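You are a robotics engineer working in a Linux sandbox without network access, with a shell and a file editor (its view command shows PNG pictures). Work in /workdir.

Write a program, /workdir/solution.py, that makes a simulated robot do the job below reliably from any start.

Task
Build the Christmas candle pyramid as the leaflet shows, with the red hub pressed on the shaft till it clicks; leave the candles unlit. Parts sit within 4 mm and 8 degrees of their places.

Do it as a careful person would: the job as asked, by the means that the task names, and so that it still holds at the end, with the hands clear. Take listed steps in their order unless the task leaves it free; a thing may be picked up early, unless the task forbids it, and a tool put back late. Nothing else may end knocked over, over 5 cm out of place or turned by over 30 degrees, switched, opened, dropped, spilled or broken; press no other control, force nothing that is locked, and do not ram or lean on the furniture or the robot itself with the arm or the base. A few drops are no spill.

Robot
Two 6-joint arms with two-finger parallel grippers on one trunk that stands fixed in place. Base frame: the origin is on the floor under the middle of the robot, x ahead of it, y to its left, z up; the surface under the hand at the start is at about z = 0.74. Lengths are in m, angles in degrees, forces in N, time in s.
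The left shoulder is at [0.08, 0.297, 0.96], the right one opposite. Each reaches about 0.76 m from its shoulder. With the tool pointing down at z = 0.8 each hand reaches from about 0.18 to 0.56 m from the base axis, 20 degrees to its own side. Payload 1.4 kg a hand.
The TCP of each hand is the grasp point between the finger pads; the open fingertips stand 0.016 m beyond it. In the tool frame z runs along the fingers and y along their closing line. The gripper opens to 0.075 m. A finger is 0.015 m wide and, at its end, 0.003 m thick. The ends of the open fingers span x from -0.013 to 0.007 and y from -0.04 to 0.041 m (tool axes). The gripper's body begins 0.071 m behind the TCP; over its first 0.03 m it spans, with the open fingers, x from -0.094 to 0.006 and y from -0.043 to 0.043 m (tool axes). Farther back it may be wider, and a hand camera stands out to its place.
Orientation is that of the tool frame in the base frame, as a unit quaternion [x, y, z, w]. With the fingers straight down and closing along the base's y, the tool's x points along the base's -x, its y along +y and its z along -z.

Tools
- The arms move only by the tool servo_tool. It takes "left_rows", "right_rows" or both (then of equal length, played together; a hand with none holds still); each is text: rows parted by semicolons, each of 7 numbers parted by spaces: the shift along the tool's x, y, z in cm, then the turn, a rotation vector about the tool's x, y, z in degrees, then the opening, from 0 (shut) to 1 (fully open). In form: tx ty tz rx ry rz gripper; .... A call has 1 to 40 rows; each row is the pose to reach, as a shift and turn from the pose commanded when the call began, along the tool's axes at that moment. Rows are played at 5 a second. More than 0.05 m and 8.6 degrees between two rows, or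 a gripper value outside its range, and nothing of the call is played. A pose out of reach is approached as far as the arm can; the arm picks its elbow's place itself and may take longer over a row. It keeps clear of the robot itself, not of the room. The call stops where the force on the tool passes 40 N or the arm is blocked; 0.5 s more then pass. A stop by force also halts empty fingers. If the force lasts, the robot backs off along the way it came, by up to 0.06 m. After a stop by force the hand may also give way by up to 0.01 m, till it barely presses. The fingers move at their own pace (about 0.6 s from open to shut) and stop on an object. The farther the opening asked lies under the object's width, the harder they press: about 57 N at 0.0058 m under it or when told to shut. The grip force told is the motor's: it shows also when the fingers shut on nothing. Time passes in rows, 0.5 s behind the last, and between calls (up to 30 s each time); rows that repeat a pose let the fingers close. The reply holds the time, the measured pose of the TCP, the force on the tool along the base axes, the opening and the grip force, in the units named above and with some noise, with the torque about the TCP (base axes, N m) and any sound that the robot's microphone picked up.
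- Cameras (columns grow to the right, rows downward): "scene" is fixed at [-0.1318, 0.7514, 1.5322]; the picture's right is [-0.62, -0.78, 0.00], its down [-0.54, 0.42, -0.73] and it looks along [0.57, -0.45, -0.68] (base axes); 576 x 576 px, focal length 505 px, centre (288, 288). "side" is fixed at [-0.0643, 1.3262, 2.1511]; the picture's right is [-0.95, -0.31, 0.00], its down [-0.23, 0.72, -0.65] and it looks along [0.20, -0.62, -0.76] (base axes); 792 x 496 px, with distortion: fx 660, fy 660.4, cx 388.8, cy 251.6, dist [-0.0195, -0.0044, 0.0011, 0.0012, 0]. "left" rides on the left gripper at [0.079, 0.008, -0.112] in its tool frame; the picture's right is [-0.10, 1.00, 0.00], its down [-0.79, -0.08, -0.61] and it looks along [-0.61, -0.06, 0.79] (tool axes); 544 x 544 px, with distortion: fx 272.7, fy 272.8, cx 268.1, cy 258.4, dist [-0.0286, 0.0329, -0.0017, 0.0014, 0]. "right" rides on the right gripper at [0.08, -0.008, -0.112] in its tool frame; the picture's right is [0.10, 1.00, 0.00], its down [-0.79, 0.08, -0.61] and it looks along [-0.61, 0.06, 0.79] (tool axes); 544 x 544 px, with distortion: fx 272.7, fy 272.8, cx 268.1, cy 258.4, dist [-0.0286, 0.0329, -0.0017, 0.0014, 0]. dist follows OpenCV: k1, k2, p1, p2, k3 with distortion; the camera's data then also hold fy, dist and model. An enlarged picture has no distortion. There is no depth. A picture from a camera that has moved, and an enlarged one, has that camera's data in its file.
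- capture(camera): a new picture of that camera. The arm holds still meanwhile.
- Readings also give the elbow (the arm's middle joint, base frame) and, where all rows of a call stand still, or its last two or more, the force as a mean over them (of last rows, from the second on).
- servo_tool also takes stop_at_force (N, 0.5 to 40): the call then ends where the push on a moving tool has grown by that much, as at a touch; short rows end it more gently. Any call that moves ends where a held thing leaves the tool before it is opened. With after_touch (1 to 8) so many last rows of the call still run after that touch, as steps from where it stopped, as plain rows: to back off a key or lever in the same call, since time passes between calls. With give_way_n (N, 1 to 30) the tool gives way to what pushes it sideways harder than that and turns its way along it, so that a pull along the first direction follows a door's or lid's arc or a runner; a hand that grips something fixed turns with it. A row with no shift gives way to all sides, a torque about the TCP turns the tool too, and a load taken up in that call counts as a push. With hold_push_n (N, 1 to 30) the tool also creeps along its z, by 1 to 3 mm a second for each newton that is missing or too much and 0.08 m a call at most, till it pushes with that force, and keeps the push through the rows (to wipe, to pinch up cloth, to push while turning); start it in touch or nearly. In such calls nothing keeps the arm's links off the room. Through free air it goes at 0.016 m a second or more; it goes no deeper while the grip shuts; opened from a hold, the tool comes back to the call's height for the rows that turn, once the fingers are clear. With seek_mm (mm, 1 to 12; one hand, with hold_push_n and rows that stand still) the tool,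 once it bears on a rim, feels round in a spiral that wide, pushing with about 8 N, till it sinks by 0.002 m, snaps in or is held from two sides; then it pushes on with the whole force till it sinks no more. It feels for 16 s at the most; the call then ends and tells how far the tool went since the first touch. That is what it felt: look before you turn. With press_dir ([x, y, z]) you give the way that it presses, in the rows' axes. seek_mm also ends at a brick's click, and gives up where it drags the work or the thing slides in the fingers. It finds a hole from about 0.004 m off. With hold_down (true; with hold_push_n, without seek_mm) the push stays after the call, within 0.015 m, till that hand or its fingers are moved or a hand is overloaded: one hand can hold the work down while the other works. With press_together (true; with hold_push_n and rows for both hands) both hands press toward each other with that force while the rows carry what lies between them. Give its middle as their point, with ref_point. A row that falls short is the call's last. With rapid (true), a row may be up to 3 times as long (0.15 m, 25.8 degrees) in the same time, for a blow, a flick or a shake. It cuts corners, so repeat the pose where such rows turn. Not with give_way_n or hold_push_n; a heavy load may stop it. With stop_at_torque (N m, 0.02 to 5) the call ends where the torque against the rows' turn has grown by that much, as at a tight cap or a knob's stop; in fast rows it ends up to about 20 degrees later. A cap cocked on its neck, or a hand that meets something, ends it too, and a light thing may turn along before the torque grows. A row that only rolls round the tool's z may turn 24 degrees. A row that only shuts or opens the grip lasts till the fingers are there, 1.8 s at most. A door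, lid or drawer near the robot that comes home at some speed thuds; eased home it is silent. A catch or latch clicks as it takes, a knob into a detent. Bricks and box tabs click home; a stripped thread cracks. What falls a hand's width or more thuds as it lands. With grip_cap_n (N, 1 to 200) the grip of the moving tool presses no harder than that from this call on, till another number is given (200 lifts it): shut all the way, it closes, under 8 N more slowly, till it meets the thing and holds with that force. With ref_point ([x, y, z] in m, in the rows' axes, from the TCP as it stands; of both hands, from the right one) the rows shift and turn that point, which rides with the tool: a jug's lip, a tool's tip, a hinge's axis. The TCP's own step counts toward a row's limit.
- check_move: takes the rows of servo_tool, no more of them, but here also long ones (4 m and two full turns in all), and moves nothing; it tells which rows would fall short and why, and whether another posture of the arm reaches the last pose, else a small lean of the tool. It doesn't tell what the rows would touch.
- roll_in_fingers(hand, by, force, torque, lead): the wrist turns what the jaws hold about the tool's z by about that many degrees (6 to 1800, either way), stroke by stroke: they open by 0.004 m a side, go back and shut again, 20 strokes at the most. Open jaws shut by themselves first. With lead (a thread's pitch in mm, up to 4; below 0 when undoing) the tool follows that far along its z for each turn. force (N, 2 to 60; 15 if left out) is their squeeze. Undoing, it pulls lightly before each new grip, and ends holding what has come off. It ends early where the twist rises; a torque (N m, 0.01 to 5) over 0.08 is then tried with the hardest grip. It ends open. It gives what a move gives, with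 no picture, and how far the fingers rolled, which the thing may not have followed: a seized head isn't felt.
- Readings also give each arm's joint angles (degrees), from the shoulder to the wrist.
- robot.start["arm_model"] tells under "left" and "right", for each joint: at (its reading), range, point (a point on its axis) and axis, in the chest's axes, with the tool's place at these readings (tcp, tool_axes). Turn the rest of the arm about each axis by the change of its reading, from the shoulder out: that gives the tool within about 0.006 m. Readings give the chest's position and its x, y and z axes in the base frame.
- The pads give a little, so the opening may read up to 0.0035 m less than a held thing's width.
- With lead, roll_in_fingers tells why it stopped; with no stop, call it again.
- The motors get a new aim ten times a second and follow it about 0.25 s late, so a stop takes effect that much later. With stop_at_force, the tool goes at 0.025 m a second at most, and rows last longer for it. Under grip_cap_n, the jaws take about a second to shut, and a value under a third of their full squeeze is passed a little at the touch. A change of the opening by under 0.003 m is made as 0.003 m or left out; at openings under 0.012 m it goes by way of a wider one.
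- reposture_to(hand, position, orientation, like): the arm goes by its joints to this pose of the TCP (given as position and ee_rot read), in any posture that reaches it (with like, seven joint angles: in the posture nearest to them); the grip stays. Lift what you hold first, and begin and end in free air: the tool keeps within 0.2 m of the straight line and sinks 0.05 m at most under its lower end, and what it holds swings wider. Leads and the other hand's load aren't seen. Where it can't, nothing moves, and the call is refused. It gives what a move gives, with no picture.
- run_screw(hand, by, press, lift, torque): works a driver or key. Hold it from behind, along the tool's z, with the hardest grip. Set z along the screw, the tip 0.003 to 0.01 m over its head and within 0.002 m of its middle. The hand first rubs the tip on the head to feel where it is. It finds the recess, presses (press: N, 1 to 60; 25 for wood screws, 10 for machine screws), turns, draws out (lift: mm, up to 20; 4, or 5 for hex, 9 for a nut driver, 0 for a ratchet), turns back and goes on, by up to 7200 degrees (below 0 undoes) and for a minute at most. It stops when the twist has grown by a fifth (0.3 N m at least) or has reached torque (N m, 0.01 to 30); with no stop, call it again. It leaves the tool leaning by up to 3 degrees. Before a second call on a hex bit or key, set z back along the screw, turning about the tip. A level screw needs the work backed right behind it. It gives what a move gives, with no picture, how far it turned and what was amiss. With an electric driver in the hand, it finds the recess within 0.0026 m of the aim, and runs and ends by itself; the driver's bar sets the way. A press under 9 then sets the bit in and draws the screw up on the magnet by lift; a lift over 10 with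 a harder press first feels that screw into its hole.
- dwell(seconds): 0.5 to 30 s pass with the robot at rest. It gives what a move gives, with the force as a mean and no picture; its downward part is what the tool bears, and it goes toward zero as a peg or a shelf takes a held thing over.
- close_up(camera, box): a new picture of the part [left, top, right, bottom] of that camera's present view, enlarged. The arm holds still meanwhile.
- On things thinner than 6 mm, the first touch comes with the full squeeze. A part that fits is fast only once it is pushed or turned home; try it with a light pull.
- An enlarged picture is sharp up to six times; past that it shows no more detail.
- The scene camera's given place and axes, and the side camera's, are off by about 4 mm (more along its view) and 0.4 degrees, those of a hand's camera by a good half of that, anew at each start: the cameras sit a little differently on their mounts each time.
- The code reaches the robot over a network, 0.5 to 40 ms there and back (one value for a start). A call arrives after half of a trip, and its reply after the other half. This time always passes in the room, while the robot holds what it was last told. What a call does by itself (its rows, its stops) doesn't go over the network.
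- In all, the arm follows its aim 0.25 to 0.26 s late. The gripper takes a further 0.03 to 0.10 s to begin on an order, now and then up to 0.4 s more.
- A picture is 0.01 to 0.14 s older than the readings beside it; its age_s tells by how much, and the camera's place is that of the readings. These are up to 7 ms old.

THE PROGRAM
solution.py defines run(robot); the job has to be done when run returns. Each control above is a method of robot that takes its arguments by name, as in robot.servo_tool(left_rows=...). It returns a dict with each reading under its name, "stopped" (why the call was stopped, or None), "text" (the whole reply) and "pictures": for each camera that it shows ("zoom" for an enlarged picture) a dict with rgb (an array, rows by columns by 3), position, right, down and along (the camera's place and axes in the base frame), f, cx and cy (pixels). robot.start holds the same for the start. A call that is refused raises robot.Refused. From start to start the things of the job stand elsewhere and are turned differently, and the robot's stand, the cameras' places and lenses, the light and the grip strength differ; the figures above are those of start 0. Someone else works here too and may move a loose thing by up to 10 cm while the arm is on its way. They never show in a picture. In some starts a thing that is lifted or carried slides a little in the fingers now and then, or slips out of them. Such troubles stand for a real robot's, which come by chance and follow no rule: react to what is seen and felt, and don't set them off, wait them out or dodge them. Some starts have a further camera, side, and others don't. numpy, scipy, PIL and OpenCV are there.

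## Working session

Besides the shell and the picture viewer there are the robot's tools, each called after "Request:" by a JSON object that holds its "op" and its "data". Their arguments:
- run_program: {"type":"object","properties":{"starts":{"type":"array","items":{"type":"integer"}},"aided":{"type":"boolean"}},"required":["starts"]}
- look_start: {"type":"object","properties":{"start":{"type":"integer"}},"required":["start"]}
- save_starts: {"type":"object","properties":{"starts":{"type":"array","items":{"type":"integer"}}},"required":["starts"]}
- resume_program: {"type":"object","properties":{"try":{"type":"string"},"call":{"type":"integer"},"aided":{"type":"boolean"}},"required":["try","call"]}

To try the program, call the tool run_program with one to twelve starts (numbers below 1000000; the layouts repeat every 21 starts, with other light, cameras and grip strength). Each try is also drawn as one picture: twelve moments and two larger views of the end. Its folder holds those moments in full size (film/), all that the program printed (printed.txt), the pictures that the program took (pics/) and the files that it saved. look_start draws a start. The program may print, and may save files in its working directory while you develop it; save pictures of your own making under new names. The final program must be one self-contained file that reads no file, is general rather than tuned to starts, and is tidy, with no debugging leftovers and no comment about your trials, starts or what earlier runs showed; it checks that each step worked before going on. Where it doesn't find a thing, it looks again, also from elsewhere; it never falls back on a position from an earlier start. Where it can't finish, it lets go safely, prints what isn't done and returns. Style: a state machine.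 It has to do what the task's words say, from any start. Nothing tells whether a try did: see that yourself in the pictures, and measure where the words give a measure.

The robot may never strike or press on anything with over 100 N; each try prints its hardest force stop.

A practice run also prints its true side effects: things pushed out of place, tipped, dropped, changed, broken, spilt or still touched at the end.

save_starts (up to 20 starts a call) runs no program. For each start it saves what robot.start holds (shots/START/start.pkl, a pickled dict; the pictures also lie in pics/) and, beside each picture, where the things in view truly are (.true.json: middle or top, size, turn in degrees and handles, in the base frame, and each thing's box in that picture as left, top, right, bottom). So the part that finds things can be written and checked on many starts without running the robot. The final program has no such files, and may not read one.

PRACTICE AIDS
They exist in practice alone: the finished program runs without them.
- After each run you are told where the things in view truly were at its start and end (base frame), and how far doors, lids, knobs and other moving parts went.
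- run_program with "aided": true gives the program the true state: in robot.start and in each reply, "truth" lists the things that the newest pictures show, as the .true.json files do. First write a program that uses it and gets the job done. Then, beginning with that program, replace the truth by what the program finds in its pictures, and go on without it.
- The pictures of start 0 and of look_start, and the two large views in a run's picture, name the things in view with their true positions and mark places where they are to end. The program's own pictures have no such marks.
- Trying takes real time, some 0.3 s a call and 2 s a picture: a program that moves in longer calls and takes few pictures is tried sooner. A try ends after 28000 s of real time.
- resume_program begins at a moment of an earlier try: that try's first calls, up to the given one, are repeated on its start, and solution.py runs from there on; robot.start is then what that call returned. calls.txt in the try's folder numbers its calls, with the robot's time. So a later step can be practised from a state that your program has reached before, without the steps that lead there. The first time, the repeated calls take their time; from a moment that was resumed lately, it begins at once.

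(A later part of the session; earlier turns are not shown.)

```bash
cd /workdir && cat src/d_see.py; cat dev/mk.sh; cat dev/ed.py; cat dev/hook.py
```

```text
# ---------------------------------------------------------------------------------------------
# Seeing: frames with uncertain poses are fitted so that their shapes' edges lie on the pictures'.
# ---------------------------------------------------------------------------------------------

def spread(shift, turn):
    """A pose's covariance from its deviations in millimetres and degrees, for all axes or each."""
    return np.diag(np.concatenate([np.ones(3) * shift * MM, np.ones(3) * turn * DEG]) ** 2 + 1e-12)


class Frame:
    """A pose within a parent frame, perhaps with a shape."""

    def __init__(self, local, parent=None, shape=None):
        self.local, self.parent, self.shape = np.array(local), parent, shape

    @property
    def T(self):
        return self.local if self.parent is None else self.parent.T @ self.local

    @property
    def middle(self):
        return apply(self.T, self.shape.centre)

    def chain(self):
        return [self] + (self.parent.chain() if self.parent else [])

    def attach(self, parent):
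        self.local = self.T if parent is None else inv(parent.T) @ self.T
        self.parent = parent


def camera_pose(picture):
    u, _, v = np.linalg.svd(np.column_stack([picture['right'], picture['down'], picture['along']]))
    return pose(picture['position'], u @ v)


def log_colour(rgb):
    """Brightness, warmth (red over blue) and hue (purple over green), all as logarithms."""
    return np.log(rgb + np.float32(8)) @ np.float32([(1 / 3, 1, 1), (1 / 3, 0, -2), (1 / 3, -1, 1)])


GREY = 140
CONTRAST = np.float32((1, 1.4, 1.4))
COLOUR_RANGES = np.float32([
    [(2.8, 0.4, 0.04), (5.5, 1.3, 0.42)],        # TEAK
    [(3.4, 0.3, -0.22), (5.6, 1.08, 0.0)],       # PINE
    [(2.8, 0.75, 0.75), (5.2, 2.2, 2.2)],        # RED
    [(2.6, -0.25, -1.6), (4.7, 0.15, -0.7)],     # GREEN
    [(4.2, 0.04, -0.05), (6.0, 0.18, 0.05)],     # WHITE
    [(1.0, 0.0, -0.1), (4.5, 0.2, 0.12)],        # BLACK
    [(1.0, -0.25, -0.12), (5.5, 0.04, 0.06)],    # TRAY
    [(1.0, -1.0, -1.0), (3.9, 2.2, 2.2)],        # HOLE
    [(4.0, 0.0, -0.65), (6.0, 1.3, 0.05)],       # BRASS
    [(3.5, 0.8, -0.25), (5.4, 2.0, 0.35)]])      # ORANGE


def resemblance(logs, stuff, softness=(0.4, 0.14, 0.1)):
    """How well balanced colours suit a stuff, from 0 to 1."""
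    ranges = COLOUR_RANGES[stuff]
    excess = np.maximum(np.maximum(ranges[..., 0, :] - logs, logs - ranges[..., 1, :]), 0)
    return 1 / (1 + excess ** 2 @ np.float32(softness) ** -2)


class View:
    """A picture and the frame of its camera. Pixels here are those of a lens without distortion.
    The gain, once it is known, makes the tray a neutral GREY."""

    def __init__(self, picture, camera, gain=None):
        self.camera, self.gain, self.blinds = camera, gain, []
        self.rgb = np.asarray(picture['rgb'], np.uint8)
        self.size = vec(*self.rgb.shape[1::-1])
        self.focal = vec(picture['f'], picture.get('fy', picture['f']))
        self.middle = vec(picture['cx'], picture['cy'])
        self.dist = picture.get('dist')
        self.levels = [self.rgb]

    def keep(self, blinds):
        """Fixes the camera where it is now, with the solids that are in its way and may move on."""
        self.camera, self.blinds = Frame(self.camera.T), [Frame(solid.T, None, solid.shape) for solid in blinds]
        return self

    def shows(self, points, solids=()):
        shown = self.inside(self.pixels(points)[0], 5)
        for solid in [*self.blinds, *solids]:
            back, margin = inv(solid.T), 2 * MM if solid in self.blinds else -0.2 * MM
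            shown[shown] = ~solid.shape.hides(apply(back, self.camera.T[:3, 3]), apply(back, points[shown]), margin)
        return shown

    def pixels(self, points):
        seen = apply(inv(self.camera.T), points)
        depth = np.maximum(seen[..., 2], 1e-3)
        return seen[..., :2] / depth[..., None] * self.focal + self.middle, depth

    def rays(self, pixels):
        flat = (pixels - self.middle) / self.focal
        return unit(np.concatenate([flat, np.ones(flat.shape[:-1] + (1,))], -1) @ self.camera.T[:3, :3].T)

    def on_level(self, pixels, z):
        rays, eye = self.rays(pixels), self.camera.T[:3, 3]
        return eye + rays * ((z - eye[2]) / np.minimum(rays[..., 2:], -1e-3))

    def inside(self, pixels, border=0):
        return ((pixels > border) & (pixels < self.size - border)).all(-1)

    def distorted(self, pixels):
        if self.dist is None:
            return pixels
        k1, k2, p1, p2, k3 = self.dist
        x, y = np.moveaxis(np.clip((pixels - self.middle) / self.focal, -2, 2), -1, 0)
        r2 = x * x + y * y
        scale = 1 + r2 * (k1 + r2 * (k2 + r2 * k3))
        return np.stack([x * scale + 2 * p1 * x * y + p2 * (r2 + 2 * x * x),
                         y * scale + 2 * p2 * x * y + p1 * (r2 + 2 * y * y)], -1) * self.focal + self.middle

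    def sample(self, pixels, level=0):
        """Colours at a two-dimensional array of pixels, blurred by halving the picture level times."""
        while len(self.levels) <= level:
            self.levels.append(cv2.pyrDown(self.levels[-1]))
        where = ((self.distorted(pixels) - 0.5) / 2 ** level).astype(np.float32)
        colours = cv2.remap(self.levels[level], where, None, cv2.INTER_LINEAR, borderMode=cv2.BORDER_REPLICATE)
        return np.float32(colours) if self.gain is None else colours * self.gain

    def balance(self, tray):
        """Sets the gain from the brighter of the greyish pixels on the tray's top."""
        self.gain = None
        pixels = self.pixels(apply(tray.T, tray.shape.skin[np.abs(tray.shape.skin[:, 2]) < 0.1 * MM]))[0]
        colours = self.sample(pixels[self.inside(pixels, 5)][None])[0]
        logs = log_colour(colours)
        self.gain = GREY / np.median(colours[(norm(logs[:, 1:]) < 0.4) & (logs[:, 0] > np.percentile(logs[:, 0], 40))], 0)
        return self.gain


class Outline:
    """The points of some frames' edges that show in a view."""

    def __init__(self, view, frames, solids, spacing=5.0, most=150):
        self.view = view
        eye = view.camera.T[:3, 3]
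        found = []
        for k, frame in enumerate(frames):
            T = frame.T
            local, tangent, own, other, lottery = frame.shape.outline(apply(inv(T), eye))
            point = apply(T, local)
            pixel, depth = view.pixels(point)
            step = view.pixels(point + tangent @ T[:3, :3].T * frame.shape.spacing * MM)[0] - pixel
            chance = np.where(view.inside(pixel, 5) & (depth > 0.03), norm(step) / spacing, 0)
            limit = most * (3 if frame.shape.radius > 0.1 else 1.5)
            keep = lottery < chance * min(1, limit / max(chance.sum(), 1))
            found.append((local[keep], point[keep], unit(step[keep]), own[keep], other[keep], np.full(keep.sum(), k)))
        local, point, tangent, own, other, owner = (np.concatenate(column) for column in zip(*found))
        shown = np.ones(len(point), bool)
        for solid in [*solids, *view.blinds]:
            back = inv(solid.T)
            mine = owner == (frames.index(solid) if solid in frames else -1)
            for group, margin in ((mine, -0.25 * MM), (~mine, getattr(solid, 'blur', 0.6 * MM))):
                i = np.flatnonzero(group & shown)
                if len(i):
                    shown[i] = ~solid.shape.hides(apply(back, eye), apply(back, point[i]), margin)
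        self.frames = frames
        self.local, self.tangent, self.own, self.other, self.owner = (
            column[shown] for column in (local, tangent, own, other, owner))
        self.normal = self.tangent[:, ::-1] * (-1, 1)
        self.pixel, self.depth = view.pixels(point[shown])

    def __len__(self):
        return len(self.owner)

    def points(self):
        poses = np.array([frame.T for frame in self.frames])[self.owner]
        return np.einsum('pij,pj->pi', poses[:, :3, :3], self.local) + poses[:, :3, 3]

    def weights(self):
        """An edge with the same stuff on both sides often doesn't show, so little hangs on its being found."""
        view, points = self.view, self.points()
        eye, faint = view.camera.T[:3, 3], self.own == self.other
        beside = view.rays(view.pixels(points)[0] + self.normal * (1.2 * MM * view.focal[0] / self.depth)[:, None])
        for k, frame in enumerate(self.frames):
            i = np.flatnonzero((self.owner == k) & (self.other < 0))
            if len(i) and frame.shape.radius < 0.1:
                faint[i] = frame.shape.hides(apply(inv(frame.T), eye), apply(inv(frame.T), eye + beside[i]), 0)
        return np.where(faint, 0.25, 1)

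    def linearise(self, free):
        """How far each point has moved along its normal, and how that changes with the free frames."""
        view, points = self.view, self.points()
        pixel, depth = view.pixels(points)
        scaled = self.normal * view.focal
        slope = np.column_stack([scaled, -(self.normal * (pixel - view.middle)).sum(1)]) / depth[:, None]
        slope = slope @ view.camera.T[:3, :3].T
        jacobian = np.zeros((len(points), 6 * len(free)))
        chains, watcher = [frame.chain() for frame in self.frames], view.camera.chain()
        for k, frame in enumerate(free):
            sign = (np.array([frame in chain for chain in chains], int) - (frame in watcher))[self.owner]
            i = np.flatnonzero(sign)
            if len(i):
                axes = frame.parent.T[:3, :3] if frame.parent else np.eye(3)
                push = slope[i] * sign[i, None]
                jacobian[i, 6 * k:6 * k + 3] = push @ axes
                jacobian[i, 6 * k + 3:6 * k + 6] = np.cross(points[i] - frame.T[:3, 3], push) @ axes
        return ((pixel - self.pixel) * self.normal).sum(1), jacobian

    def measure(self, reach):
        """Finds the three likeliest edges within reach pixels across each point."""
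        level = int(np.clip(math.ceil(math.log2(max(reach, 1) / 14)), 0, 3))
        self.reach, self.stride = reach, 2 ** level
        stride = self.stride
        half = math.ceil(reach / stride) + 3
        line = self.pixel[:, None] + np.arange(-half, half + 1)[:, None] * stride * self.normal[:, None]
        before, middle, after = (self.view.sample(line + k * stride * self.tangent[:, None], level)
                                 for k in (-1.5, 0, 1.5))
        colour = (before + middle + after) / 3
        slope = norm(colour[:, 2:] - colour[:, :-2])
        sideways = norm(after - before)[:, 2:-2] * (2 / 3)
        left, peak, right = slope[:, :-2], slope[:, 1:-1], slope[:, 2:]
        logs = log_colour(colour)
        inner, outer = logs[:, :-4], logs[:, 4:]
        contrast = norm((outer - inner) * CONTRAST)
        score = contrast ** 2 / (contrast ** 2 + 0.15 ** 2) * peak ** 2 / (peak ** 2 + 4 * sideways ** 2 + 25)
        own, other = self.own[:, None], self.other[:, None]
        score *= np.where(own == HOLE, np.clip((outer[..., 0] - inner[..., 0]) / 0.2, 0.1, 1), 1)
        if self.view.gain is not None:
            beyond = resemblance(outer, np.where(other < 0, own, other))
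            score *= np.where(own == HOLE, 1, resemblance(inner, own)) * np.where(other >= 0, beyond, 1 - 0.35 * beyond * (own != TRAY))
        score *= (peak > left) & (peak >= right) & self.view.inside(line[:, 2:-2], 2 * stride)
        offset = np.arange(2 - half, half - 1) + (right - left) / np.maximum(2 * (2 * peak - left - right), 1e-6)
        best = np.argsort(-score, 1)[:, :3]
        self.score = np.take_along_axis(score, best, 1)
        self.offset = np.where(self.score > 0, np.take_along_axis(offset, best, 1), 0) * stride


class Fit:
    """Moves the free frames (a dict of each to its covariance) to match the views, pass by pass.
    Each pass looks for edges within its reach, in millimetres."""

    def __init__(self, views, frames, solids, free, reaches=(4, 1.5), most=150):
        self.free, self.rng = list(free), np.random.default_rng(0)
        priors = [frame.local.copy() for frame in self.free]
        self.information = np.zeros((6 * len(free),) * 2)
        for k, frame in enumerate(self.free):
            self.information[6 * k:6 * k + 6, 6 * k:6 * k + 6] = np.linalg.inv(free[frame])
        self.covariance = np.linalg.inv(self.information)
        for reach in reaches:
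            self.outlines = [o for o in (Outline(view, frames, solids, most=most) for view in views) if len(o)]
            if not self.outlines:
                break
            for o in self.outlines:
                o.measure(max(3.0, reach * MM * o.view.focal[0] / np.median(o.depth)))
            self.gather(frames)
            for shares in ((0.5, 0.35, 0.25, 0.18), (0.12, 0.12)):
                moved, jacobian = (np.concatenate(c) for c in zip(*(o.linearise(self.free) for o in self.outlines)))
                wish = np.concatenate([gap(frame.local, prior) for frame, prior in zip(self.free, priors)])
                miss, step = self.offset - moved[:, None], np.zeros(len(wish))
                if reach > 2 and len(shares) > 2:
                    for k in range(0, len(wish), 6):
                        step[k:k + 6] = self.explore(jacobian[:, k:k + 6], miss - (jacobian @ step)[:, None],
                                                     self.information[k:k + 6, k:k + 6], wish[k:k + 6])
                    shares = shares[2:]
                steps, stiffness = self.descend(step[None], slice(None), jacobian, miss, self.information, wish, shares)
                self.covariance = np.linalg.inv(stiffness[0])
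                for frame, step in zip(self.free, steps.reshape(-1, 6)):
                    frame.local = nudged(frame.local, step)
            miss = (miss - (jacobian @ steps[0])[:, None]) / np.maximum(1.2 * self.stride, reach / 4 * self.scale)[:, None]
            self.marks = (self.score * np.exp(-0.5 * miss ** 2)).max(1)
        self.frames, self.weights = frames, np.concatenate([o.weights() for o in self.outlines] + [np.zeros(0)])

    def gather(self, frames):
        """Pools the outlines' measurements. The errors of a shape don't average out over its points."""
        self.offset, self.score, self.owner = (np.concatenate([getattr(o, name) for o in self.outlines])
                                               for name in ('offset', 'score', 'owner'))
        self.reach, self.stride = (np.concatenate([np.full(len(o), getattr(o, name)) for o in self.outlines])
                                   for name in ('reach', 'stride'))
        self.scale = np.concatenate([o.view.focal[0] * MM / o.depth for o in self.outlines])
        worth = np.array([40 if frame.shape.radius > 0.1 else 20 for frame in frames])
        self.crowd = np.maximum(np.bincount(self.owner, minlength=len(frames)) / worth, 1)[self.owner]

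    def likelihood(self, rows, miss, share):
        width = np.maximum(0.8 * self.stride[rows], self.reach[rows] * share)
        return self.score[rows] * np.exp(-0.5 * (miss / width[:, None]) ** 2), width

    def descend(self, steps, rows, jacobian, miss, information, wish, shares):
        """Improves several steps at once, trusting the edges within ever smaller shares of the reach."""
        for share in shares:
            belief, width = self.likelihood(rows, miss - (steps @ jacobian.T)[..., None], share)
            noise = (1.5 * width) ** 2 + (0.3 * self.scale[rows]) ** 2 * self.crowd[rows]
            belief /= (belief.sum(-1, keepdims=True) + 0.08) * noise[:, None]
            stiffness = information + (jacobian.T * belief.sum(-1)[:, None]) @ jacobian
            pull = information @ wish + (belief * miss).sum(-1) @ jacobian
            steps = np.linalg.solve(stiffness, pull[..., None])[..., 0]
        return steps, stiffness

    def explore(self, jacobian, miss, information, wish, count=40):
        """The best step for one frame, among those that begin with a few edges drawn by lot."""
        rows = np.flatnonzero(jacobian.any(1) & (self.score[:, 0] > 0.15))
        if len(rows) < 8:
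            return np.zeros(6)
        rows = rows[::1 + len(rows) // 300]
        jacobian, miss, score = jacobian[rows], miss[rows], self.score[rows]
        point, which = np.divmod(self.rng.choice(score.size, (count, 5), p=score.ravel() / score.sum()), 3)
        slopes = jacobian[point] / self.stride[rows][point, None] / 2
        pull = information @ wish + np.einsum('hpd,hp->hd', slopes, miss[point, which] / self.stride[rows][point] / 2)
        steps = np.linalg.solve(information + np.swapaxes(slopes, 1, 2) @ slopes, pull[..., None])[..., 0]
        steps[0] = self.descend(np.zeros((1, 6)), rows, jacobian, miss, information, wish, (0.5, 0.35))[0]
        steps = self.descend(steps, rows, jacobian, miss, information, wish, (0.25, 0.18, 0.12))[0]
        belief = self.likelihood(rows, miss - (steps @ jacobian.T)[..., None], 0.1)[0].sum(-1)
        strain = np.einsum('hi,ij,hj->h', steps - wish, information, steps - wish)
        return steps[(np.log(belief + 0.08).sum(1) * min(1, 80 / len(rows)) - 6 * np.log1p(strain / 12)).argmax()]

    def support(self, frame=None):
        """The share of the frame's visible edge points that found an edge, and their number."""
        if not self.outlines:
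            return 0.0, 0
        mine = np.ones(len(self.owner), bool) if frame is None else self.owner == self.frames.index(frame)
        return self.weights[mine & (self.marks > 0.25)].sum() / max(self.weights[mine].sum(), 1), mine.sum()

    def spread(self, frame):
        k = 6 * self.free.index(frame)
        return self.covariance[k:k + 6, k:k + 6]
#!/bin/bash
# dev build: sources, hooks and extra lines; mk.sh [-s STOP] [-r RUN CALL] [files]
cd /workdir; X=""
while [[ $1 == -* ]]; do case $1 in
 -s) X+="STOP_AT='$2'"$'\n'; shift 2;;
 -r) X+=$(python3 - <<P
import pickle,base64,glob
c=pickle.load(open(glob.glob('runs/$2*/ck%04d.pkl'%$3)[0],'rb')); c['pictures']={s:dict(a['lens']) for s,a in zip(('left','right'),c['arms'])}
print('RESUME=%r'%base64.b64encode(pickle.dumps(c)))
P
)$'\n'; shift 3;;
esac; done
(cat src/*.py dev/rec.py dev/hook.py; echo "$X"; cat /dev/null "$@") > solution.py; python3 -m py_compile solution.py
def sub(f,a,b):
    f='/workdir/'+f; s=open(f).read(); assert s.count(a)==1,(f,a,s.count(a)); open(f,'w').write(s.replace(a,b))
def between(f,a,b,new):
    f='/workdir/'+f; s=open(f).read(); i=s.index(a); j=s.index(b,i) if b else len(s); open(f,'w').write(s[:i]+new+s[j:])
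A,B,C,Dd,E,F,G,H,I,J,K=('src/'+n+'.py' for n in 'a_geo b_shape c_parts d_see e_find f_arm g_plan h_world i_grips j_hands k_job'.split())
# ---- dev hooks
import pickle as _pk
_n=[0]
def _state(w):
    ps=w.parts
    return dict(things=[(t.kind.name if t.known else '?',t.T,ps.index(t.parent) if t.parent in ps else ([a.hand for a in w.arms].index(t.parent)-2 if t.parent else None)) for t in ps],
                arms=[dict(T=a.hand.T,cam=a.camera.local,width=a.width,stand=a.stand,state=a.state,cmd=a.aim(),read=a.reading,force=a.force,gain=a.gain) for a in w.arms])
def overlay(view,frames,solids=None,scale=1,fit=None,size=None):
    if size: scale=size/view.rgb.shape[1]
    im=cv2.resize(view.rgb,None,fx=scale,fy=scale,interpolation=cv2.INTER_CUBIC if scale>=1 else cv2.INTER_AREA)
    for o,sup in zip(fit.outlines,np.split(getattr(fit,'marks',np.zeros(0)),np.cumsum([len(o) for o in fit.outlines])[:-1])):
        if o.view is view:
            px=view.distorted(view.pixels(o.points())[0])*scale
            for p,s in zip(px,sup): cv2.circle(im,tuple(np.int32((p-.5)*16)),10,(0,255,0) if s>.25 else (255,0,255),-1,cv2.LINE_AA,4)
    return im
_match=World.match
def _match2(self,arms,views,loose,reaches):
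    before=_state(self); dbt=[a.doubt() for a in arms]; h0=[a.hand.T for a in arms]; l0={t:t.local for t in loose}; cov={self.parts.index(t):t.covariance+c for t,c in loose.items()}
    f=_match(self,arms,views,loose,reaches); _n[0]+=1
    old=[fr.local for fr in f.free]
    for fr,l in zip(f.free,f.poses): fr.local=l
    u=np.r_[[MM]*3,[DEG]*3]; fm=lambda g:' '.join('%5.1f'%v for v in g/u)
    log('     look %d%s tray %.2f/%d'%(_n[0],' WIDE'*(reaches[0]==20),*f.support(self.tray)),' '.join('| %s %s m%.0f'%(a.side[0],fm(gap(h,a.hand.T)),gap(h,a.hand.T)@np.linalg.solve(d,gap(h,a.hand.T))) for a,h,d in zip(arms,h0,dbt)))
    for t in loose: log('       %-9s %.2f/%-3d %s | sd %s'%(t.kind.name,*f.support(t),fm(gap(l0[t],t.local)),fm(np.sqrt(np.diag(f.spread(t))))))
    arms[0].robot.note('fit',id=_n[0],sides=[a.side for a in arms],pics=[(v.pic,v.side) for v in views],before=before,after=_state(self),loose=cov,reaches=reaches,doubt=dbt)
    cv2.imwrite('look%03d.jpg'%_n[0],np.hstack([overlay(v,None,fit=f) for v in views])[:,:,::-1],[1,80])
    for fr,l in zip(f.free,old): fr.local=l
    return f
World.match=_match2
_snap=Arm.snap
def _snap2(self,*a):
    v=_snap(self,*a); v.pic=self.robot.k; v.side=self.side; return v
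Arm.snap=_snap2
_logf=open('dev.txt','w')
def log(*a):
    print(*a,file=_logf); _logf.flush()
np.set_printoptions(precision=2,suppress=True,linewidth=190)
_ARM='droop anchor state covariance command reading play mount lens grip gain due width'.split()
def checkpoint(job):
    w=job.world; ps=w.parts; S=[s for st in job.steps for s in st.seats]; fr=ps+[a.hand for a in w.arms]
    return dict(parts=[dict(local=t.local,covariance=t.covariance,known=t.known,facing=t.facing,failures=t.failures,parent=fr.index(t.parent) if t.parent else None,seat=S.index(t.seat) if t.seat else None) for t in ps],
        arms=[dict({k:({q:v for q,v in a.lens.items() if q!='rgb'} if k=='lens' else getattr(a,k,None)) for k in _ARM},cam=a.camera.local,held=ps.index(a.held) if a.held else None) for a in w.arms],
        job={k:v for k,v in vars(job).items() if isinstance(v,(bool,int,float,np.ndarray,np.bool_,collections.Counter))},n=job.robot.n)
def restore(job,c,reply=None):
    w=job.world; ps=w.parts; S=[s for st in job.steps for s in st.seats]; fr=ps+[a.hand for a in w.arms]
    for t,d in zip(ps,c['parts']):
        vars(t).update(d); t.parent=None if d['parent'] is None else fr[d['parent']]; t.seat=None if d['seat'] is None else S[d['seat']]
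    for a,d in zip(w.arms,c['arms']):
        for k in _ARM: setattr(a,k,d.get(k,getattr(a,k,None)))
        a.lens=dict(a.lens,rgb=np.zeros((544,544,3),np.uint8)); a.camera.local=d['cam']; a.stalk.local=pose(d['cam'][:3,3]); a.held=None if d['held'] is None else ps[d['held']]
        a.moved_to(a.reading)
        for finger,sign in zip(a.fingers,(1,-1)): finger.local=pose((0,sign*a.width/2,0))
    vars(job).update(c['job'])
_choose=Job.choose
def choose(self):
    _pk.dump(checkpoint(self),open('ck%04d.pkl'%self.robot.n,'wb'))
    st=next((s for s in self.steps if self.free_seats(s)),None)
    if st and st.name==STOP_AT: return None
    return _choose(self)
Job.choose=choose
STOP_AT=None; RESUME=None
def run(robot):
    robot=Rec(robot)
    if RESUME:
        import base64; c=_pk.loads(base64.b64decode(RESUME)); robot.start=dict(robot.start,pictures=c['pictures']); robot.n=c['n']
    job=Job(robot)
    if RESUME: restore(job,c)
    try: job.run(job.choose if RESUME else None)
    finally: _pk.dump(checkpoint(job),open('end.pkl','wb'))
    print('seated',sum(t.seat is not None for t in job.world.parts),'troubles',job.troubles,'calls',robot.n)
```

```bash
cd /workdir && cat src/e_find.py src/c_parts.py
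```

```text
# ---------------------------------------------------------------------------------------------
# Searching: where a picture was taken from, and where things lie, without a close guess.
# ---------------------------------------------------------------------------------------------

SPINS = wrap(np.arange(180) * 2 * DEG)


def edge_field(colour):
    """Edges as complex numbers of size up to 1, at twice the angle of their normal."""
    logs = log_colour(colour) * CONTRAST
    slope = cv2.Sobel(logs, -1, 1, 0, scale=0.25) + 1j * cv2.Sobel(logs, -1, 0, 1, scale=0.25)
    return (slope ** 2).sum(-1) / ((np.abs(slope) ** 2).sum(-1) + 0.15 ** 2)


def camera_guesses(view, frames, count=6):
    """Poses of the camera from which the flat parts of the frames would look most like the picture.
    It may be shifted by 0.2 m and turned by 8 degrees from where it is believed to be."""
    step, cells = 4 * MM, (256, 384)
    believed = view.camera.T
    eye = believed[:3, 3]
    spots, turns = [], []
    for frame in frames:
        local, tangent = frame.shape.outline(apply(inv(frame.T), eye))[:2]
        points, tangent = apply(frame.T, local), tangent @ frame.T[:3, :3].T
        keep = (points[:, 2] < 25 * MM) & (np.abs(tangent[:, 2]) < 0.1)
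        spots.append((eye + (points - eye) * (eye[2] / (eye[2] - points[:, 2:])))[keep] - eye * (1, 1, 0))
        turns.append(-(tangent[keep, 1] + 1j * tangent[keep, 0]) ** 2 * frame.shape.spacing)
    spots, turns = np.vstack(spots), np.concatenate(turns)
    waves = np.meshgrid(*(scipy.fft.fftfreq(n) for n in cells), indexing='ij')
    blur = np.exp(-2 * math.pi ** 2 * (waves[0] ** 2 + waves[1] ** 2))
    yaws, templates = np.arange(-8, 9, 2) * DEG, []
    for yaw in yaws:
        template = np.zeros(cells, complex)
        index = np.round(spots @ rz(yaw).T / step).astype(int)
        np.add.at(template, (index[:, 0] % cells[0], index[:, 1] % cells[1]), turns * np.exp(-2j * yaw))
        templates.append(np.complex64(np.conj(scipy.fft.fft2(template)) * blur))
    offsets = np.stack([*np.meshgrid(*((np.arange(n) - n // 2) * step for n in cells), indexing='ij'),
                        np.zeros(cells)], -1)
    plausible_shift = norm(offsets) < 0.2
    found = []
    for tilt in itertools.product(np.arange(-7.5, 8, 2.5) * DEG, repeat=2):
        camera = turned(believed, rot([*tilt, 0]), eye)
        pixels, depth = view.pixels(apply(believed @ inv(camera), offsets + eye * (1, 1, 0)))
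        field = edge_field(view.sample(pixels, 1)) * (view.inside(pixels, 4) & (depth > 0.03))
        spectrum = scipy.fft.fft2(np.complex64(field))
        for yaw, template in zip(yaws, templates):
            match = scipy.fft.ifft2(spectrum * template).real * plausible_shift
            best = np.unravel_index(match.argmax(), cells)
            found.append((match[best], shifted(turned(camera, rz(-yaw), eye), -offsets[best] @ rz(yaw))))
    return [camera for _, camera in sorted(found, key=lambda item: -item[0])[:count]]


class Volume:
    """Values on a grid that fills a box."""

    def __init__(self, low, high, step):
        axes = [np.arange(*span, dtype=np.float32) for span in zip(low, high, step)]
        self.low, self.step, self.size = np.float32(low), np.float32(step), [len(axis) for axis in axes]
        self.cells = np.stack(np.meshgrid(*axes, indexing='ij'), -1).reshape(-1, 3)

    def index(self, points):
        index = ((points - self.low) / self.step + 0.5).astype(np.int32)
        return np.ravel_multi_index(np.moveaxis(index, -1, 0), self.size, mode='clip')

    def draw(self, chance, count, rng):
        chance = np.float64(chance) * (self.cells[:, 0] > TABLE_EDGE - 20 * MM) + 1e-12
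        return rng.choice(len(chance), count, p=chance / chance.sum())


class Evidence:
    """How far some views agree on each stuff in each cell of a box, and on level edges of pine near its floor."""

    def __init__(self, views, low, high):
        self.box = Volume((*low, -16 * MM), (*high, 130 * MM), vec(4, 4, 4) * MM)
        self.floor = Volume((*low, -9 * MM), (*high, 48 * MM), vec(2, 2, 4) * MM)
        shares = np.zeros((len(self.box.cells), BLACK + 2), np.float32)
        edges = np.zeros((*self.floor.size, 2), np.complex64)
        for view in views:
            maps = self.maps(view)
            shares += self.lookup(view, maps, self.box.cells)[1]
            for k, level in enumerate(np.moveaxis(self.floor.cells.reshape(*self.floor.size, 3), 2, 0)):
                pixels, found = self.lookup(view, maps[..., [PINE, -1]], level)
                edges[..., k, 0] += edge_field(view.sample(pixels)) * cv2.dilate(found[..., 0], np.ones((3, 3)))
                edges[..., k, 1] += found[..., 1]
        self.shares = (shares[:, :-1] / (shares[:, -1:] + 1)).T.copy()
        self.edges = (edges[..., 0] / (edges[..., 1] + 1)).ravel()

    @staticmethod
    def maps(view):
        """At half the picture's size: a map for each stuff, and one of where the hand isn't in the way."""
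        pixels = np.stack(np.meshgrid(*(np.arange(1, n + 1, 2.0) for n in view.size)), -1)
        logs = log_colour(view.sample(pixels, 1))
        maps = [resemblance(logs, stuff, (0.2, 0.025, 0.03)) for stuff in range(BLACK + 1)]
        maps[PINE] *= np.clip((logs[..., 1] + 0.22 * (logs[..., 0] - 5)) / 0.7, 0, 1) ** 2
        coarse = pixels[2::4, 2::4]
        shown = view.shows(view.camera.T[:3, 3] + view.rays(coarse.reshape(-1, 2)) * 0.25).reshape(coarse.shape[:2])
        shown = cv2.resize(np.float32(shown), pixels.shape[1::-1])
        return np.stack(maps + [np.ones_like(shown)], -1) * shown[..., None]

    @staticmethod
    def lookup(view, maps, points):
        """The points' pixels and what the maps hold there, weighted by how near and how steep the view is."""
        pixels, depth = view.pixels(points)
        column, row = np.moveaxis((np.clip(pixels, 0, view.size - 1) / 2).astype(int), -1, 0)
        rays = points - np.float32(view.camera.T[:3, 3])
        weight = rays[..., 2] ** 2 / (rays ** 2).sum(-1) ** 2 * (view.inside(pixels, 4) & (depth > 0.05))
        return pixels, maps[row, column] * weight[..., None]

    def explain(self, frame):
        """Strikes out what a solid accounts for."""
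        near = np.flatnonzero(norm(self.box.cells - np.float32(frame.middle)) < frame.shape.radius + FAR)
        near = near[frame.shape.distance(apply(np.float32(inv(frame.T)), self.box.cells[near])) < 8 * MM]
        self.shares[np.ix_(list(set(frame.shape.stuffs) - {None}), near)] *= 0.3

    def guesses(self, shape, rolls, rng):
        """Likely poses of a shape, the best first. It stands (roll 0) or lies, rolled about its x by one of rolls.
        A turned shape is found by its colours, a flat one also by its edges."""
        points, stuff, weight = probes(shape, rng)
        flat = shape.flat

        def poses(rows):
            axes = rz(rows[:, 3]) @ ry(rows[:, 4]) @ rx(rows[:, 5])
            return pose(rows[:, :3] - axes @ shape.centre, axes)

        def rate(rows):
            T = np.float32(poses(rows))
            lowest = (T[:, 2, :3] @ shape.corners.T).min(1) + T[:, 2, 3]
            adrift = (np.maximum(np.abs(lowest - 6 * MM) - 16 * MM, 0) + np.maximum(TABLE_EDGE - rows[:, 0], 0)
                      + np.clip(lowest - 3 * MM, 0, 9 * MM) * (rows[:, 5] == 0) / 2)
            score = self.shares[stuff, self.box.index(apply(T, points))] @ weight - adrift / (30 * MM)
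            if not flat:
                return score
            along = (T[:, 1, :3] + 1j * T[:, 0, :3]) @ np.float32(rims[:, 3:6].T)
            return 0.3 * score - 2 * (self.edges[self.floor.index(apply(T, np.float32(rims[:, :3])))] * along.conj() ** 2).real.mean(1)

        count = 200000 if flat else 40000
        rows = np.zeros((count, 6))
        rows[:, 3], rows[:, 5] = rng.uniform(0, 2 * math.pi, count), rng.choice(rolls, count)
        if flat:
            rims = shape.edges[(shape.edges[:, 0] > 50 * MM) | (rng.random(len(shape.edges)) < 0.4)]
            rims = rims[rng.choice(len(rims), 60, replace=False)]
            cells, anchors = self.floor.draw(np.abs(self.edges) ** 3, count, rng), rims[rng.integers(len(rims), size=count)]
            along = (rx(rows[:, 5]) @ anchors[:, 3:6, None])[..., 0]
            rows[:, 3] = -np.angle(self.edges[cells]) / 2 - np.arctan2(along[:, 1], along[:, 0]) + math.pi * rng.integers(2, size=count)
            rows[:, :3], rows[:, 4], anchors = self.floor.cells[cells], rng.normal(0, 0.15, count), anchors[:, :3]
        else:
            main = np.bincount(stuff).argmax()
            rows[:, :3] = self.box.cells[self.box.draw(self.shares[main] ** 4, count, rng)]
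            anchors = rng.choice(points[(weight > 0) & (stuff == main)], count)
        rows[:, :3] -= (poses(rows)[:, :3, :3] @ (anchors - shape.centre)[..., None])[..., 0]
        for width in (1, 0.8, 0.6, 0.4, 0.3, 0.2, 0.15):
            score = np.concatenate([rate(some) for some in np.array_split(rows, 1 + len(rows) // 4000)])
            order = np.argsort(-score)
            bins = np.round(rows[order] / (0.04, 0.04, 1, math.pi / 2, 9, math.pi / 2)) % (99, 99, 1, 4, 1, 4) @ (1, 100, 0, 1e4, 0, 1e5)
            best = order[np.sort(np.unique(bins, return_index=True)[1])[:int(100 + 250 * width) * 2]]
            found, lying = list(zip(score[best], poses(rows[best]))), rows[best, 5:] != 0
            steps = rng.normal(0, width, (24, len(best), 6)) * (vec(3, 3, 3, 50, 70, 200) if flat else vec(6, 6, 6, 250, 150, 250)) / 1000
            steps[..., 4:] *= lying
            steps[0] = 0
            rows = (rows[best] + steps).reshape(-1, 6)
        return found


def probes(shape, rng, count=50):
    """Points in the shape and just around it, the stuff there or nearby, and weights that tell the two apart."""
    points = shape.skin[rng.integers(len(shape.skin), size=1500)] + rng.normal(0, 4 * MM, (1500, 3))
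    points = points[points[:, 2] < 125 * MM]
    depth = (np.einsum('cfd,pd->pcf', shape.planes[..., :3], points) - shape.planes[..., 3]).max(2)
    inner, outer = (np.flatnonzero(where)[:count] for where in (depth.min(1) < 0, depth.min(1) > 4.5 * MM))
    chosen = np.concatenate([inner, outer])
    weight = np.concatenate([np.full(len(inner), 1 / len(inner)), np.full(len(outer), -0.8 / len(outer))])
    return np.float32(points[chosen]), np.array(shape.stuffs)[depth.argmin(1)[chosen]], weight


def best_views(views, frame, count):
    """The sharpest views of a frame, no two from the same place."""
    points, chosen = apply(frame.T, frame.shape.corners[::3]), {}
    sharpness = [view.shows(points).mean() ** 2 * view.focal[0] / np.median(norm(points - view.camera.T[:3, 3])) for view in views]
    for k in np.argsort(sharpness)[::-1]:
        if sharpness[k] > 0 and len(chosen) < count:
            chosen.setdefault(views[k].camera.T.tobytes(), views[k])
    return list(chosen.values())


def spin_scores(T, spots, views, solids):
    """How well some spots of colour, in the frame T, match the views at each of the SPINS about its z."""
    places, stuff = (np.array(column) for column in zip(*spots))
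    points = apply(T @ pose(rotation=rz(SPINS)), places)
    score = np.zeros(len(SPINS))
    for view in views:
        shown = view.shows(points.reshape(-1, 3), solids).reshape(points.shape[:2])
        match = resemblance(log_colour(view.sample(view.pixels(points)[0])), stuff, (0.3, 0.1, 0.1))
        score += ((match - 0.3) * shown).sum(1)
    return (score + np.roll(score, 1) + np.roll(score, -1)) / 3


def respin(frame, scores):
    """Turns a frame about its z to the best of the SPINS. Returns the scores as seen from there."""
    best = np.argmax(scores - 0.02 * np.abs(SPINS))
    frame.local = frame.local @ pose(rotation=rz(SPINS[best]))
    return np.roll(scores, -best)


def overlap(a, b, depth=2.5 * MM):
    return a.shape.distance(apply(inv(a.T) @ b.T, b.shape.skin[::3])).min() < -depth or (
        a.shape is b.shape and norm(a.middle - b.middle) < 12 * MM)


def refine(frame, views, solids, doubt, reaches, any_spin=True):
    """Fits a frame to views that were kept. Returns the share of its edges that they bear out, and their merit."""
    upright = frame.T[2, 2] > 0.9995 and not frame.shape.flat
    centre = Frame(frame.T @ pose(frame.shape.centre))
    frame.attach(centre)
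    free = {centre: spread(doubt, vec(0.05, 0.05, 2) * doubt if upright else 2 * doubt)}
    if frame.shape.spots and any_spin:
        Fit(views, [frame], solids + [frame], free, reaches[:2])
        respin(frame, spin_scores(frame.T, frame.shape.spots, views, solids + [frame]))
        reaches = reaches[1:]
    share, count = Fit(views, [frame], solids + [frame], free, reaches).support()
    frame.attach(None)
    frame.seen = share, count
    return share * min(1, count / 120), (share - 0.55) * math.sqrt(count) - 0.5 * (frame.T[2, 2] < -0.6)


def twins(frame):
    """Poses with nearly the same outline: a flat part turned over, the squat hub upright at any turn,
    a lying part end for end."""
    shape, poses = frame.shape, []
    if shape.flat:
        poses = [frame.T @ turned(pose(), rx(math.pi), np.median(shape.skin, axis=0))]
    elif shape.symmetry == 6:
        poses = pose(frame.middle - shape.centre if frame.T[2, 2] > 0.9 else frame.middle * (1, 1, 0), rz(np.arange(4) * 15 * DEG))
    elif abs(frame.T[2, 2]) < 0.5:
        poses = shifted(turned(frame.T, rz(math.pi), frame.middle), np.outer((-14, -7, 0, 7, 14), frame.T[:3, 2] * (1, 1, 0)) * MM)
    return [frame] + [Frame(T, None, shape) for T in poses]


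def best_fit(frames, views, solids, doubt, reaches):
    """Refines some frames. Returns the one of most merit and the share of its edges that the views bear out."""
    marks = [refine(frame, views, solids, doubt, reaches) for frame in frames]
    k = np.argmax([merit for _, merit in marks])
    return frames[k], marks[k][0]


def slid_poses(thing, views, rng, count=14):
    """Poses, told by their colours, into which a thing may have slid and swung between the pads that hold it."""
    shape, size = thing.shape, rng.choice((0.15, 0.4, 1), (20000, 1))
    local = pose(rng.normal(0, 0.6 * shape.radius, (len(size), 3)) * (1, 0, 1) * size, ry(rng.normal(0, size[:, 0]))) @ thing.local
    T = np.float32(thing.parent.T @ local[shape.distance(apply(inv(local), (-0.003, 0, 0.006))) < 4 * MM][:4000])
    points, stuff, weight = probes(shape, rng)
    score = np.zeros(len(T))
    for view in views if len(T) else ():
        pixels = view.pixels(apply(T, points))[0]
        score += (resemblance(log_colour(view.sample(pixels, 1)), stuff, (0.2, 0.04, 0.04)) * view.inside(pixels)) @ weight
    found, corners = [thing.T], shape.corners[::4]
    for guess in T[np.argsort(-score)[:600]]:
        if len(found) < count and norm(apply(np.array(found), corners) - apply(guess, corners)).max(1).min() > 9 * MM:
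            found.append(np.float64(guess))
    return found


def detect(kind, count, views, guesses, solids):
    """Up to count frames with the kind's shape that the views bear out and that lie in none of the solids."""
    tried, found = [], []
    for score, T in guesses:
        frame = Frame(T, None, kind.shape)
        if score > 0.15 and len(tried) < kind.tries and sum(norm(frame.middle - other.middle) < 22 * MM for other in tried) < 3 and not any(
                overlap(frame, other, 6 * MM) for other in solids[1:]):
            tried.append(frame)
    marks = [refine(frame, best_views(views, frame, 3), solids, 4, (9, 6, 3)) for frame in tried]
    for (share, _), frame in sorted(zip(marks, tried), key=lambda item: -item[0][1]):
        if share > 0.3 and len(found) < count and not any(overlap(frame, other) for other in found + solids[1:]):
            frame, share = best_fit(twins(frame), best_views(views, frame, 5), solids + found, 2, (5, 4, 3))
            frame.share = share  # dev
            if share > 0.48:
                found.append(frame)
    return found


# ---------------------------------------------------------------------------------------------
# The kit. The world frame is the tray's: origin on its top, x away from the robot, y to the left.
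# ---------------------------------------------------------------------------------------------

TABLE_EDGE = -265 * MM


def tray_shape():
    """The board with its racks for pillars, candles, figures and paddles."""
    s = Shape(2.5, 4.5).box(-212, 129.6, -380, 380, -9, 0, TRAY, foot=False)
    s.box(-102, -74, -290, -124, 0, 12, TRAY).box(-176, -148, -215, -39, 0, 12, TRAY).box(-178, -146, -16, 128, 0, 10, TRAY)
    for y in (0, 56, 112):
        s.disc((-162, y), 3.5, 10, HOLE, TRAY)
    for x in (-140.1, -4.1):
        s.box(x - 12.9, x + 12.7, 153, 337, 0, 20, TRAY).box(x + 44.2, x + 49.8, 153, 337, 0, 19.8, TRAY)
        for y in (170, 245, 320):
            s.mark(rectangle(x - 6.1, x + 6.1, y - 3.9, y + 3.9), 20, HOLE, TRAY)
    return s.done()


def base_shape():
    s = Shape(1.5, 5).prism(ring(102.7 / math.cos(math.pi / 8), 8, math.pi / 8), 0, 18, TEAK)
    for centre in ring(73.5, 4, math.pi / 4):
        s.disc(centre, 4.6, 18, HOLE, TEAK)
    for centre in ring(85, 4):
        s.disc(centre, 7.4, 18, HOLE, BRASS).disc(centre, 15, 18, BRASS, TEAK)
    return s.disc((0, 0), 4.2, 18, HOLE, BRASS).disc((0, 0), 8, 18, BRASS, TEAK).done(4)


def cross_shape():
    s = Shape()
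    for k in range(2):
        s.prism(rectangle(-85.2, 85.2, -10.7, 10.7, 5.5), 0, 9, TEAK, pose(rotation=rz((k + 0.5) * math.pi / 2)))
    for centre in ring(73.5, 4, math.pi / 4):
        s.disc(centre, 5, 9, HOLE, TEAK)
    s.lathe([(17, 0), (17, 9), (13.7, 11.5), (13.7, 22.5), (12.2, 24)], TEAK)
    return s.disc((0, 0), 4.9, 24, HOLE, TEAK).done(4)


def turntable_shape():
    s = Shape().lathe([(55.9, 13.9), (55.9, 23.05)], WHITE, creases=(1,))
    s.lathe([(2.5, 0), (3.7, 2), (3.7, 13.9)], PINE)
    s.lathe([(4, 23.05), (4, 163), (3, 164), (2.5, 164), (2.5, 177.6), (1.3, 180)], PINE)
    for centre in ring(35, 3, math.pi):
        s.disc(centre, 3.4, 23.05, HOLE, WHITE)
    return s.done(3)


def hub_shape():
    s = Shape().lathe([(27, 0), (28.9, 2), (28.9, 20)], RED, creases=(2,))
    s.lathe([(7, 20), (5, 24), (8, 31), (6.2, 36.6), (4.2, 38)], RED)
    for k in range(6):
        s.mark(rectangle(13.2, 24.8, -3.7, 3.7) @ rz(k * math.pi / 3)[:2, :2].T, 20, HOLE, RED)
    return s.done(6)


def pillar_shape():
    half = [(8, 10), (8, 24.3), (5.6, 28.5), (7.6, 33.3), (5.6, 38.5), (7.5, 48.5)]
    return Shape().lathe([(2.6, 0), (4, 1.8), (4, 10)] + half + [(r, 136 - z) for r, z in half[::-1]]
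                         + [(4, 126), (4, 135), (2.5, 137)], PINE).done()


def candle_shape():
    return Shape().lathe([(5.8, 0), (7, 1.5), (7, 66), (1.3, 74)], RED).done()


def tree_shape():
    s = Shape().lathe([(1.8, 0), (3, 1.2), (3, 7), (9, 7), (9, 10), (4.5, 10), (4.5, 15)], PINE)
    return s.lathe([(15, 15), (15, 23.6), (10.5, 28), (12, 28), (12, 36.7), (7.7, 41), (9, 41), (9, 49.7), (5, 54),
                    (6, 54), (0.7, 67)], GREEN).done()


def snowman_shape():
    """It faces along x."""
    s = Shape().lathe([(1.8, 0), (3, 1.2), (3, 7)], PINE)
    s.lathe([(8.6, 7), (11.9, 10.8), (13.7, 15), (14, 19.2), (13.2, 23.5), (11, 27.7), (8.6, 30.2)], WHITE)
    s.lathe([(9.2, 30.2), (9.2, 32.6)], RED).lathe([(8, 32.6), (9.5, 35.4), (10, 38.4), (9.4, 41.7), (7.6, 45)], WHITE)
    for radius, angle, z in ((14.6, 0, 19), (13.5, 0, 24.5), (10, 21, 42), (10, -21, 42)):
        s.spot(polar(radius, angle * DEG, z), HOLE)
    for radius in (11, 12, 13, 14):
        s.spot(vec(radius, 0, 38.5), ORANGE)
    return s.lathe([(11, 45), (11, 47.4), (7, 47.4), (7, 59)], BLACK).done()


def paddle_shape():
    """Origin at the middle of the tenon's end; x along the stem, z up."""
    along = pose((0, 0, 0), vec((0, 0, 1), (1, 0, 0), (0, 1, 0)))
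    s = Shape().prism(rectangle(-5, 5, 13, 23.7, 0.7), -5.1, 56.7, PINE, along, sharp=False)
    s.box(-5.1, 5.1, -3.1, 3.1, 0, 13, PINE, sharp=False)
    half = vec((52.3, 9), (96, 21.8), (99.5, 21.4), (102.4, 19.4), (106.8, 12.8), (110.7, 4.7))
    s.prism(np.vstack([half * (1, -1), half[::-1]]), -1, 1, PINE, pose((0, 0, 18.3), rx(30.5 * DEG)), sharp=False)
    return s.done()


def finger_shape(side):
    """The finger on the tool's +y or -y side, measured from its pad."""
    s = Shape(1.5)
    cuts = [with_z(rectangle(back, 6, *sorted((side * inner, side * outer))), z) for z, back, inner, outer in
            ((14.5, -6.4, 0, 2.7), (-12, -30, 0.9, 7.1), (-50, -64, 2.7, 23.2), (-63.5, -97, 2.7, 24.5))]
    for upper, lower in zip(cuts, cuts[1:]):
        s.loft(lower, upper, BLACK, sharp=False, foot=False, lid=upper is cuts[0])
    s.box(-97, 7, *sorted((side * -8, side * 25)), -72, -63.5)
    return s.done()


def palm_shape():
    """The gripper's body and motor."""
    s = Shape(grain=7).box(-95, 7, -44, 44, -92, -64).box(-95, -70, -16, 16, -112, -92)
    return s.prism(ring(30, 12, 0, (-44, 0)), -196, -92).done()


def camera_shape():
    """The hand camera on its stalk, in the tool's axes but from the lens."""
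    s = Shape().box(-98, 0, -6, 6, -18, -6)
    return s.box(-12, 12, -14, 14, -26, -3, frame=pose(rotation=ry(-38 * DEG))).done()
```

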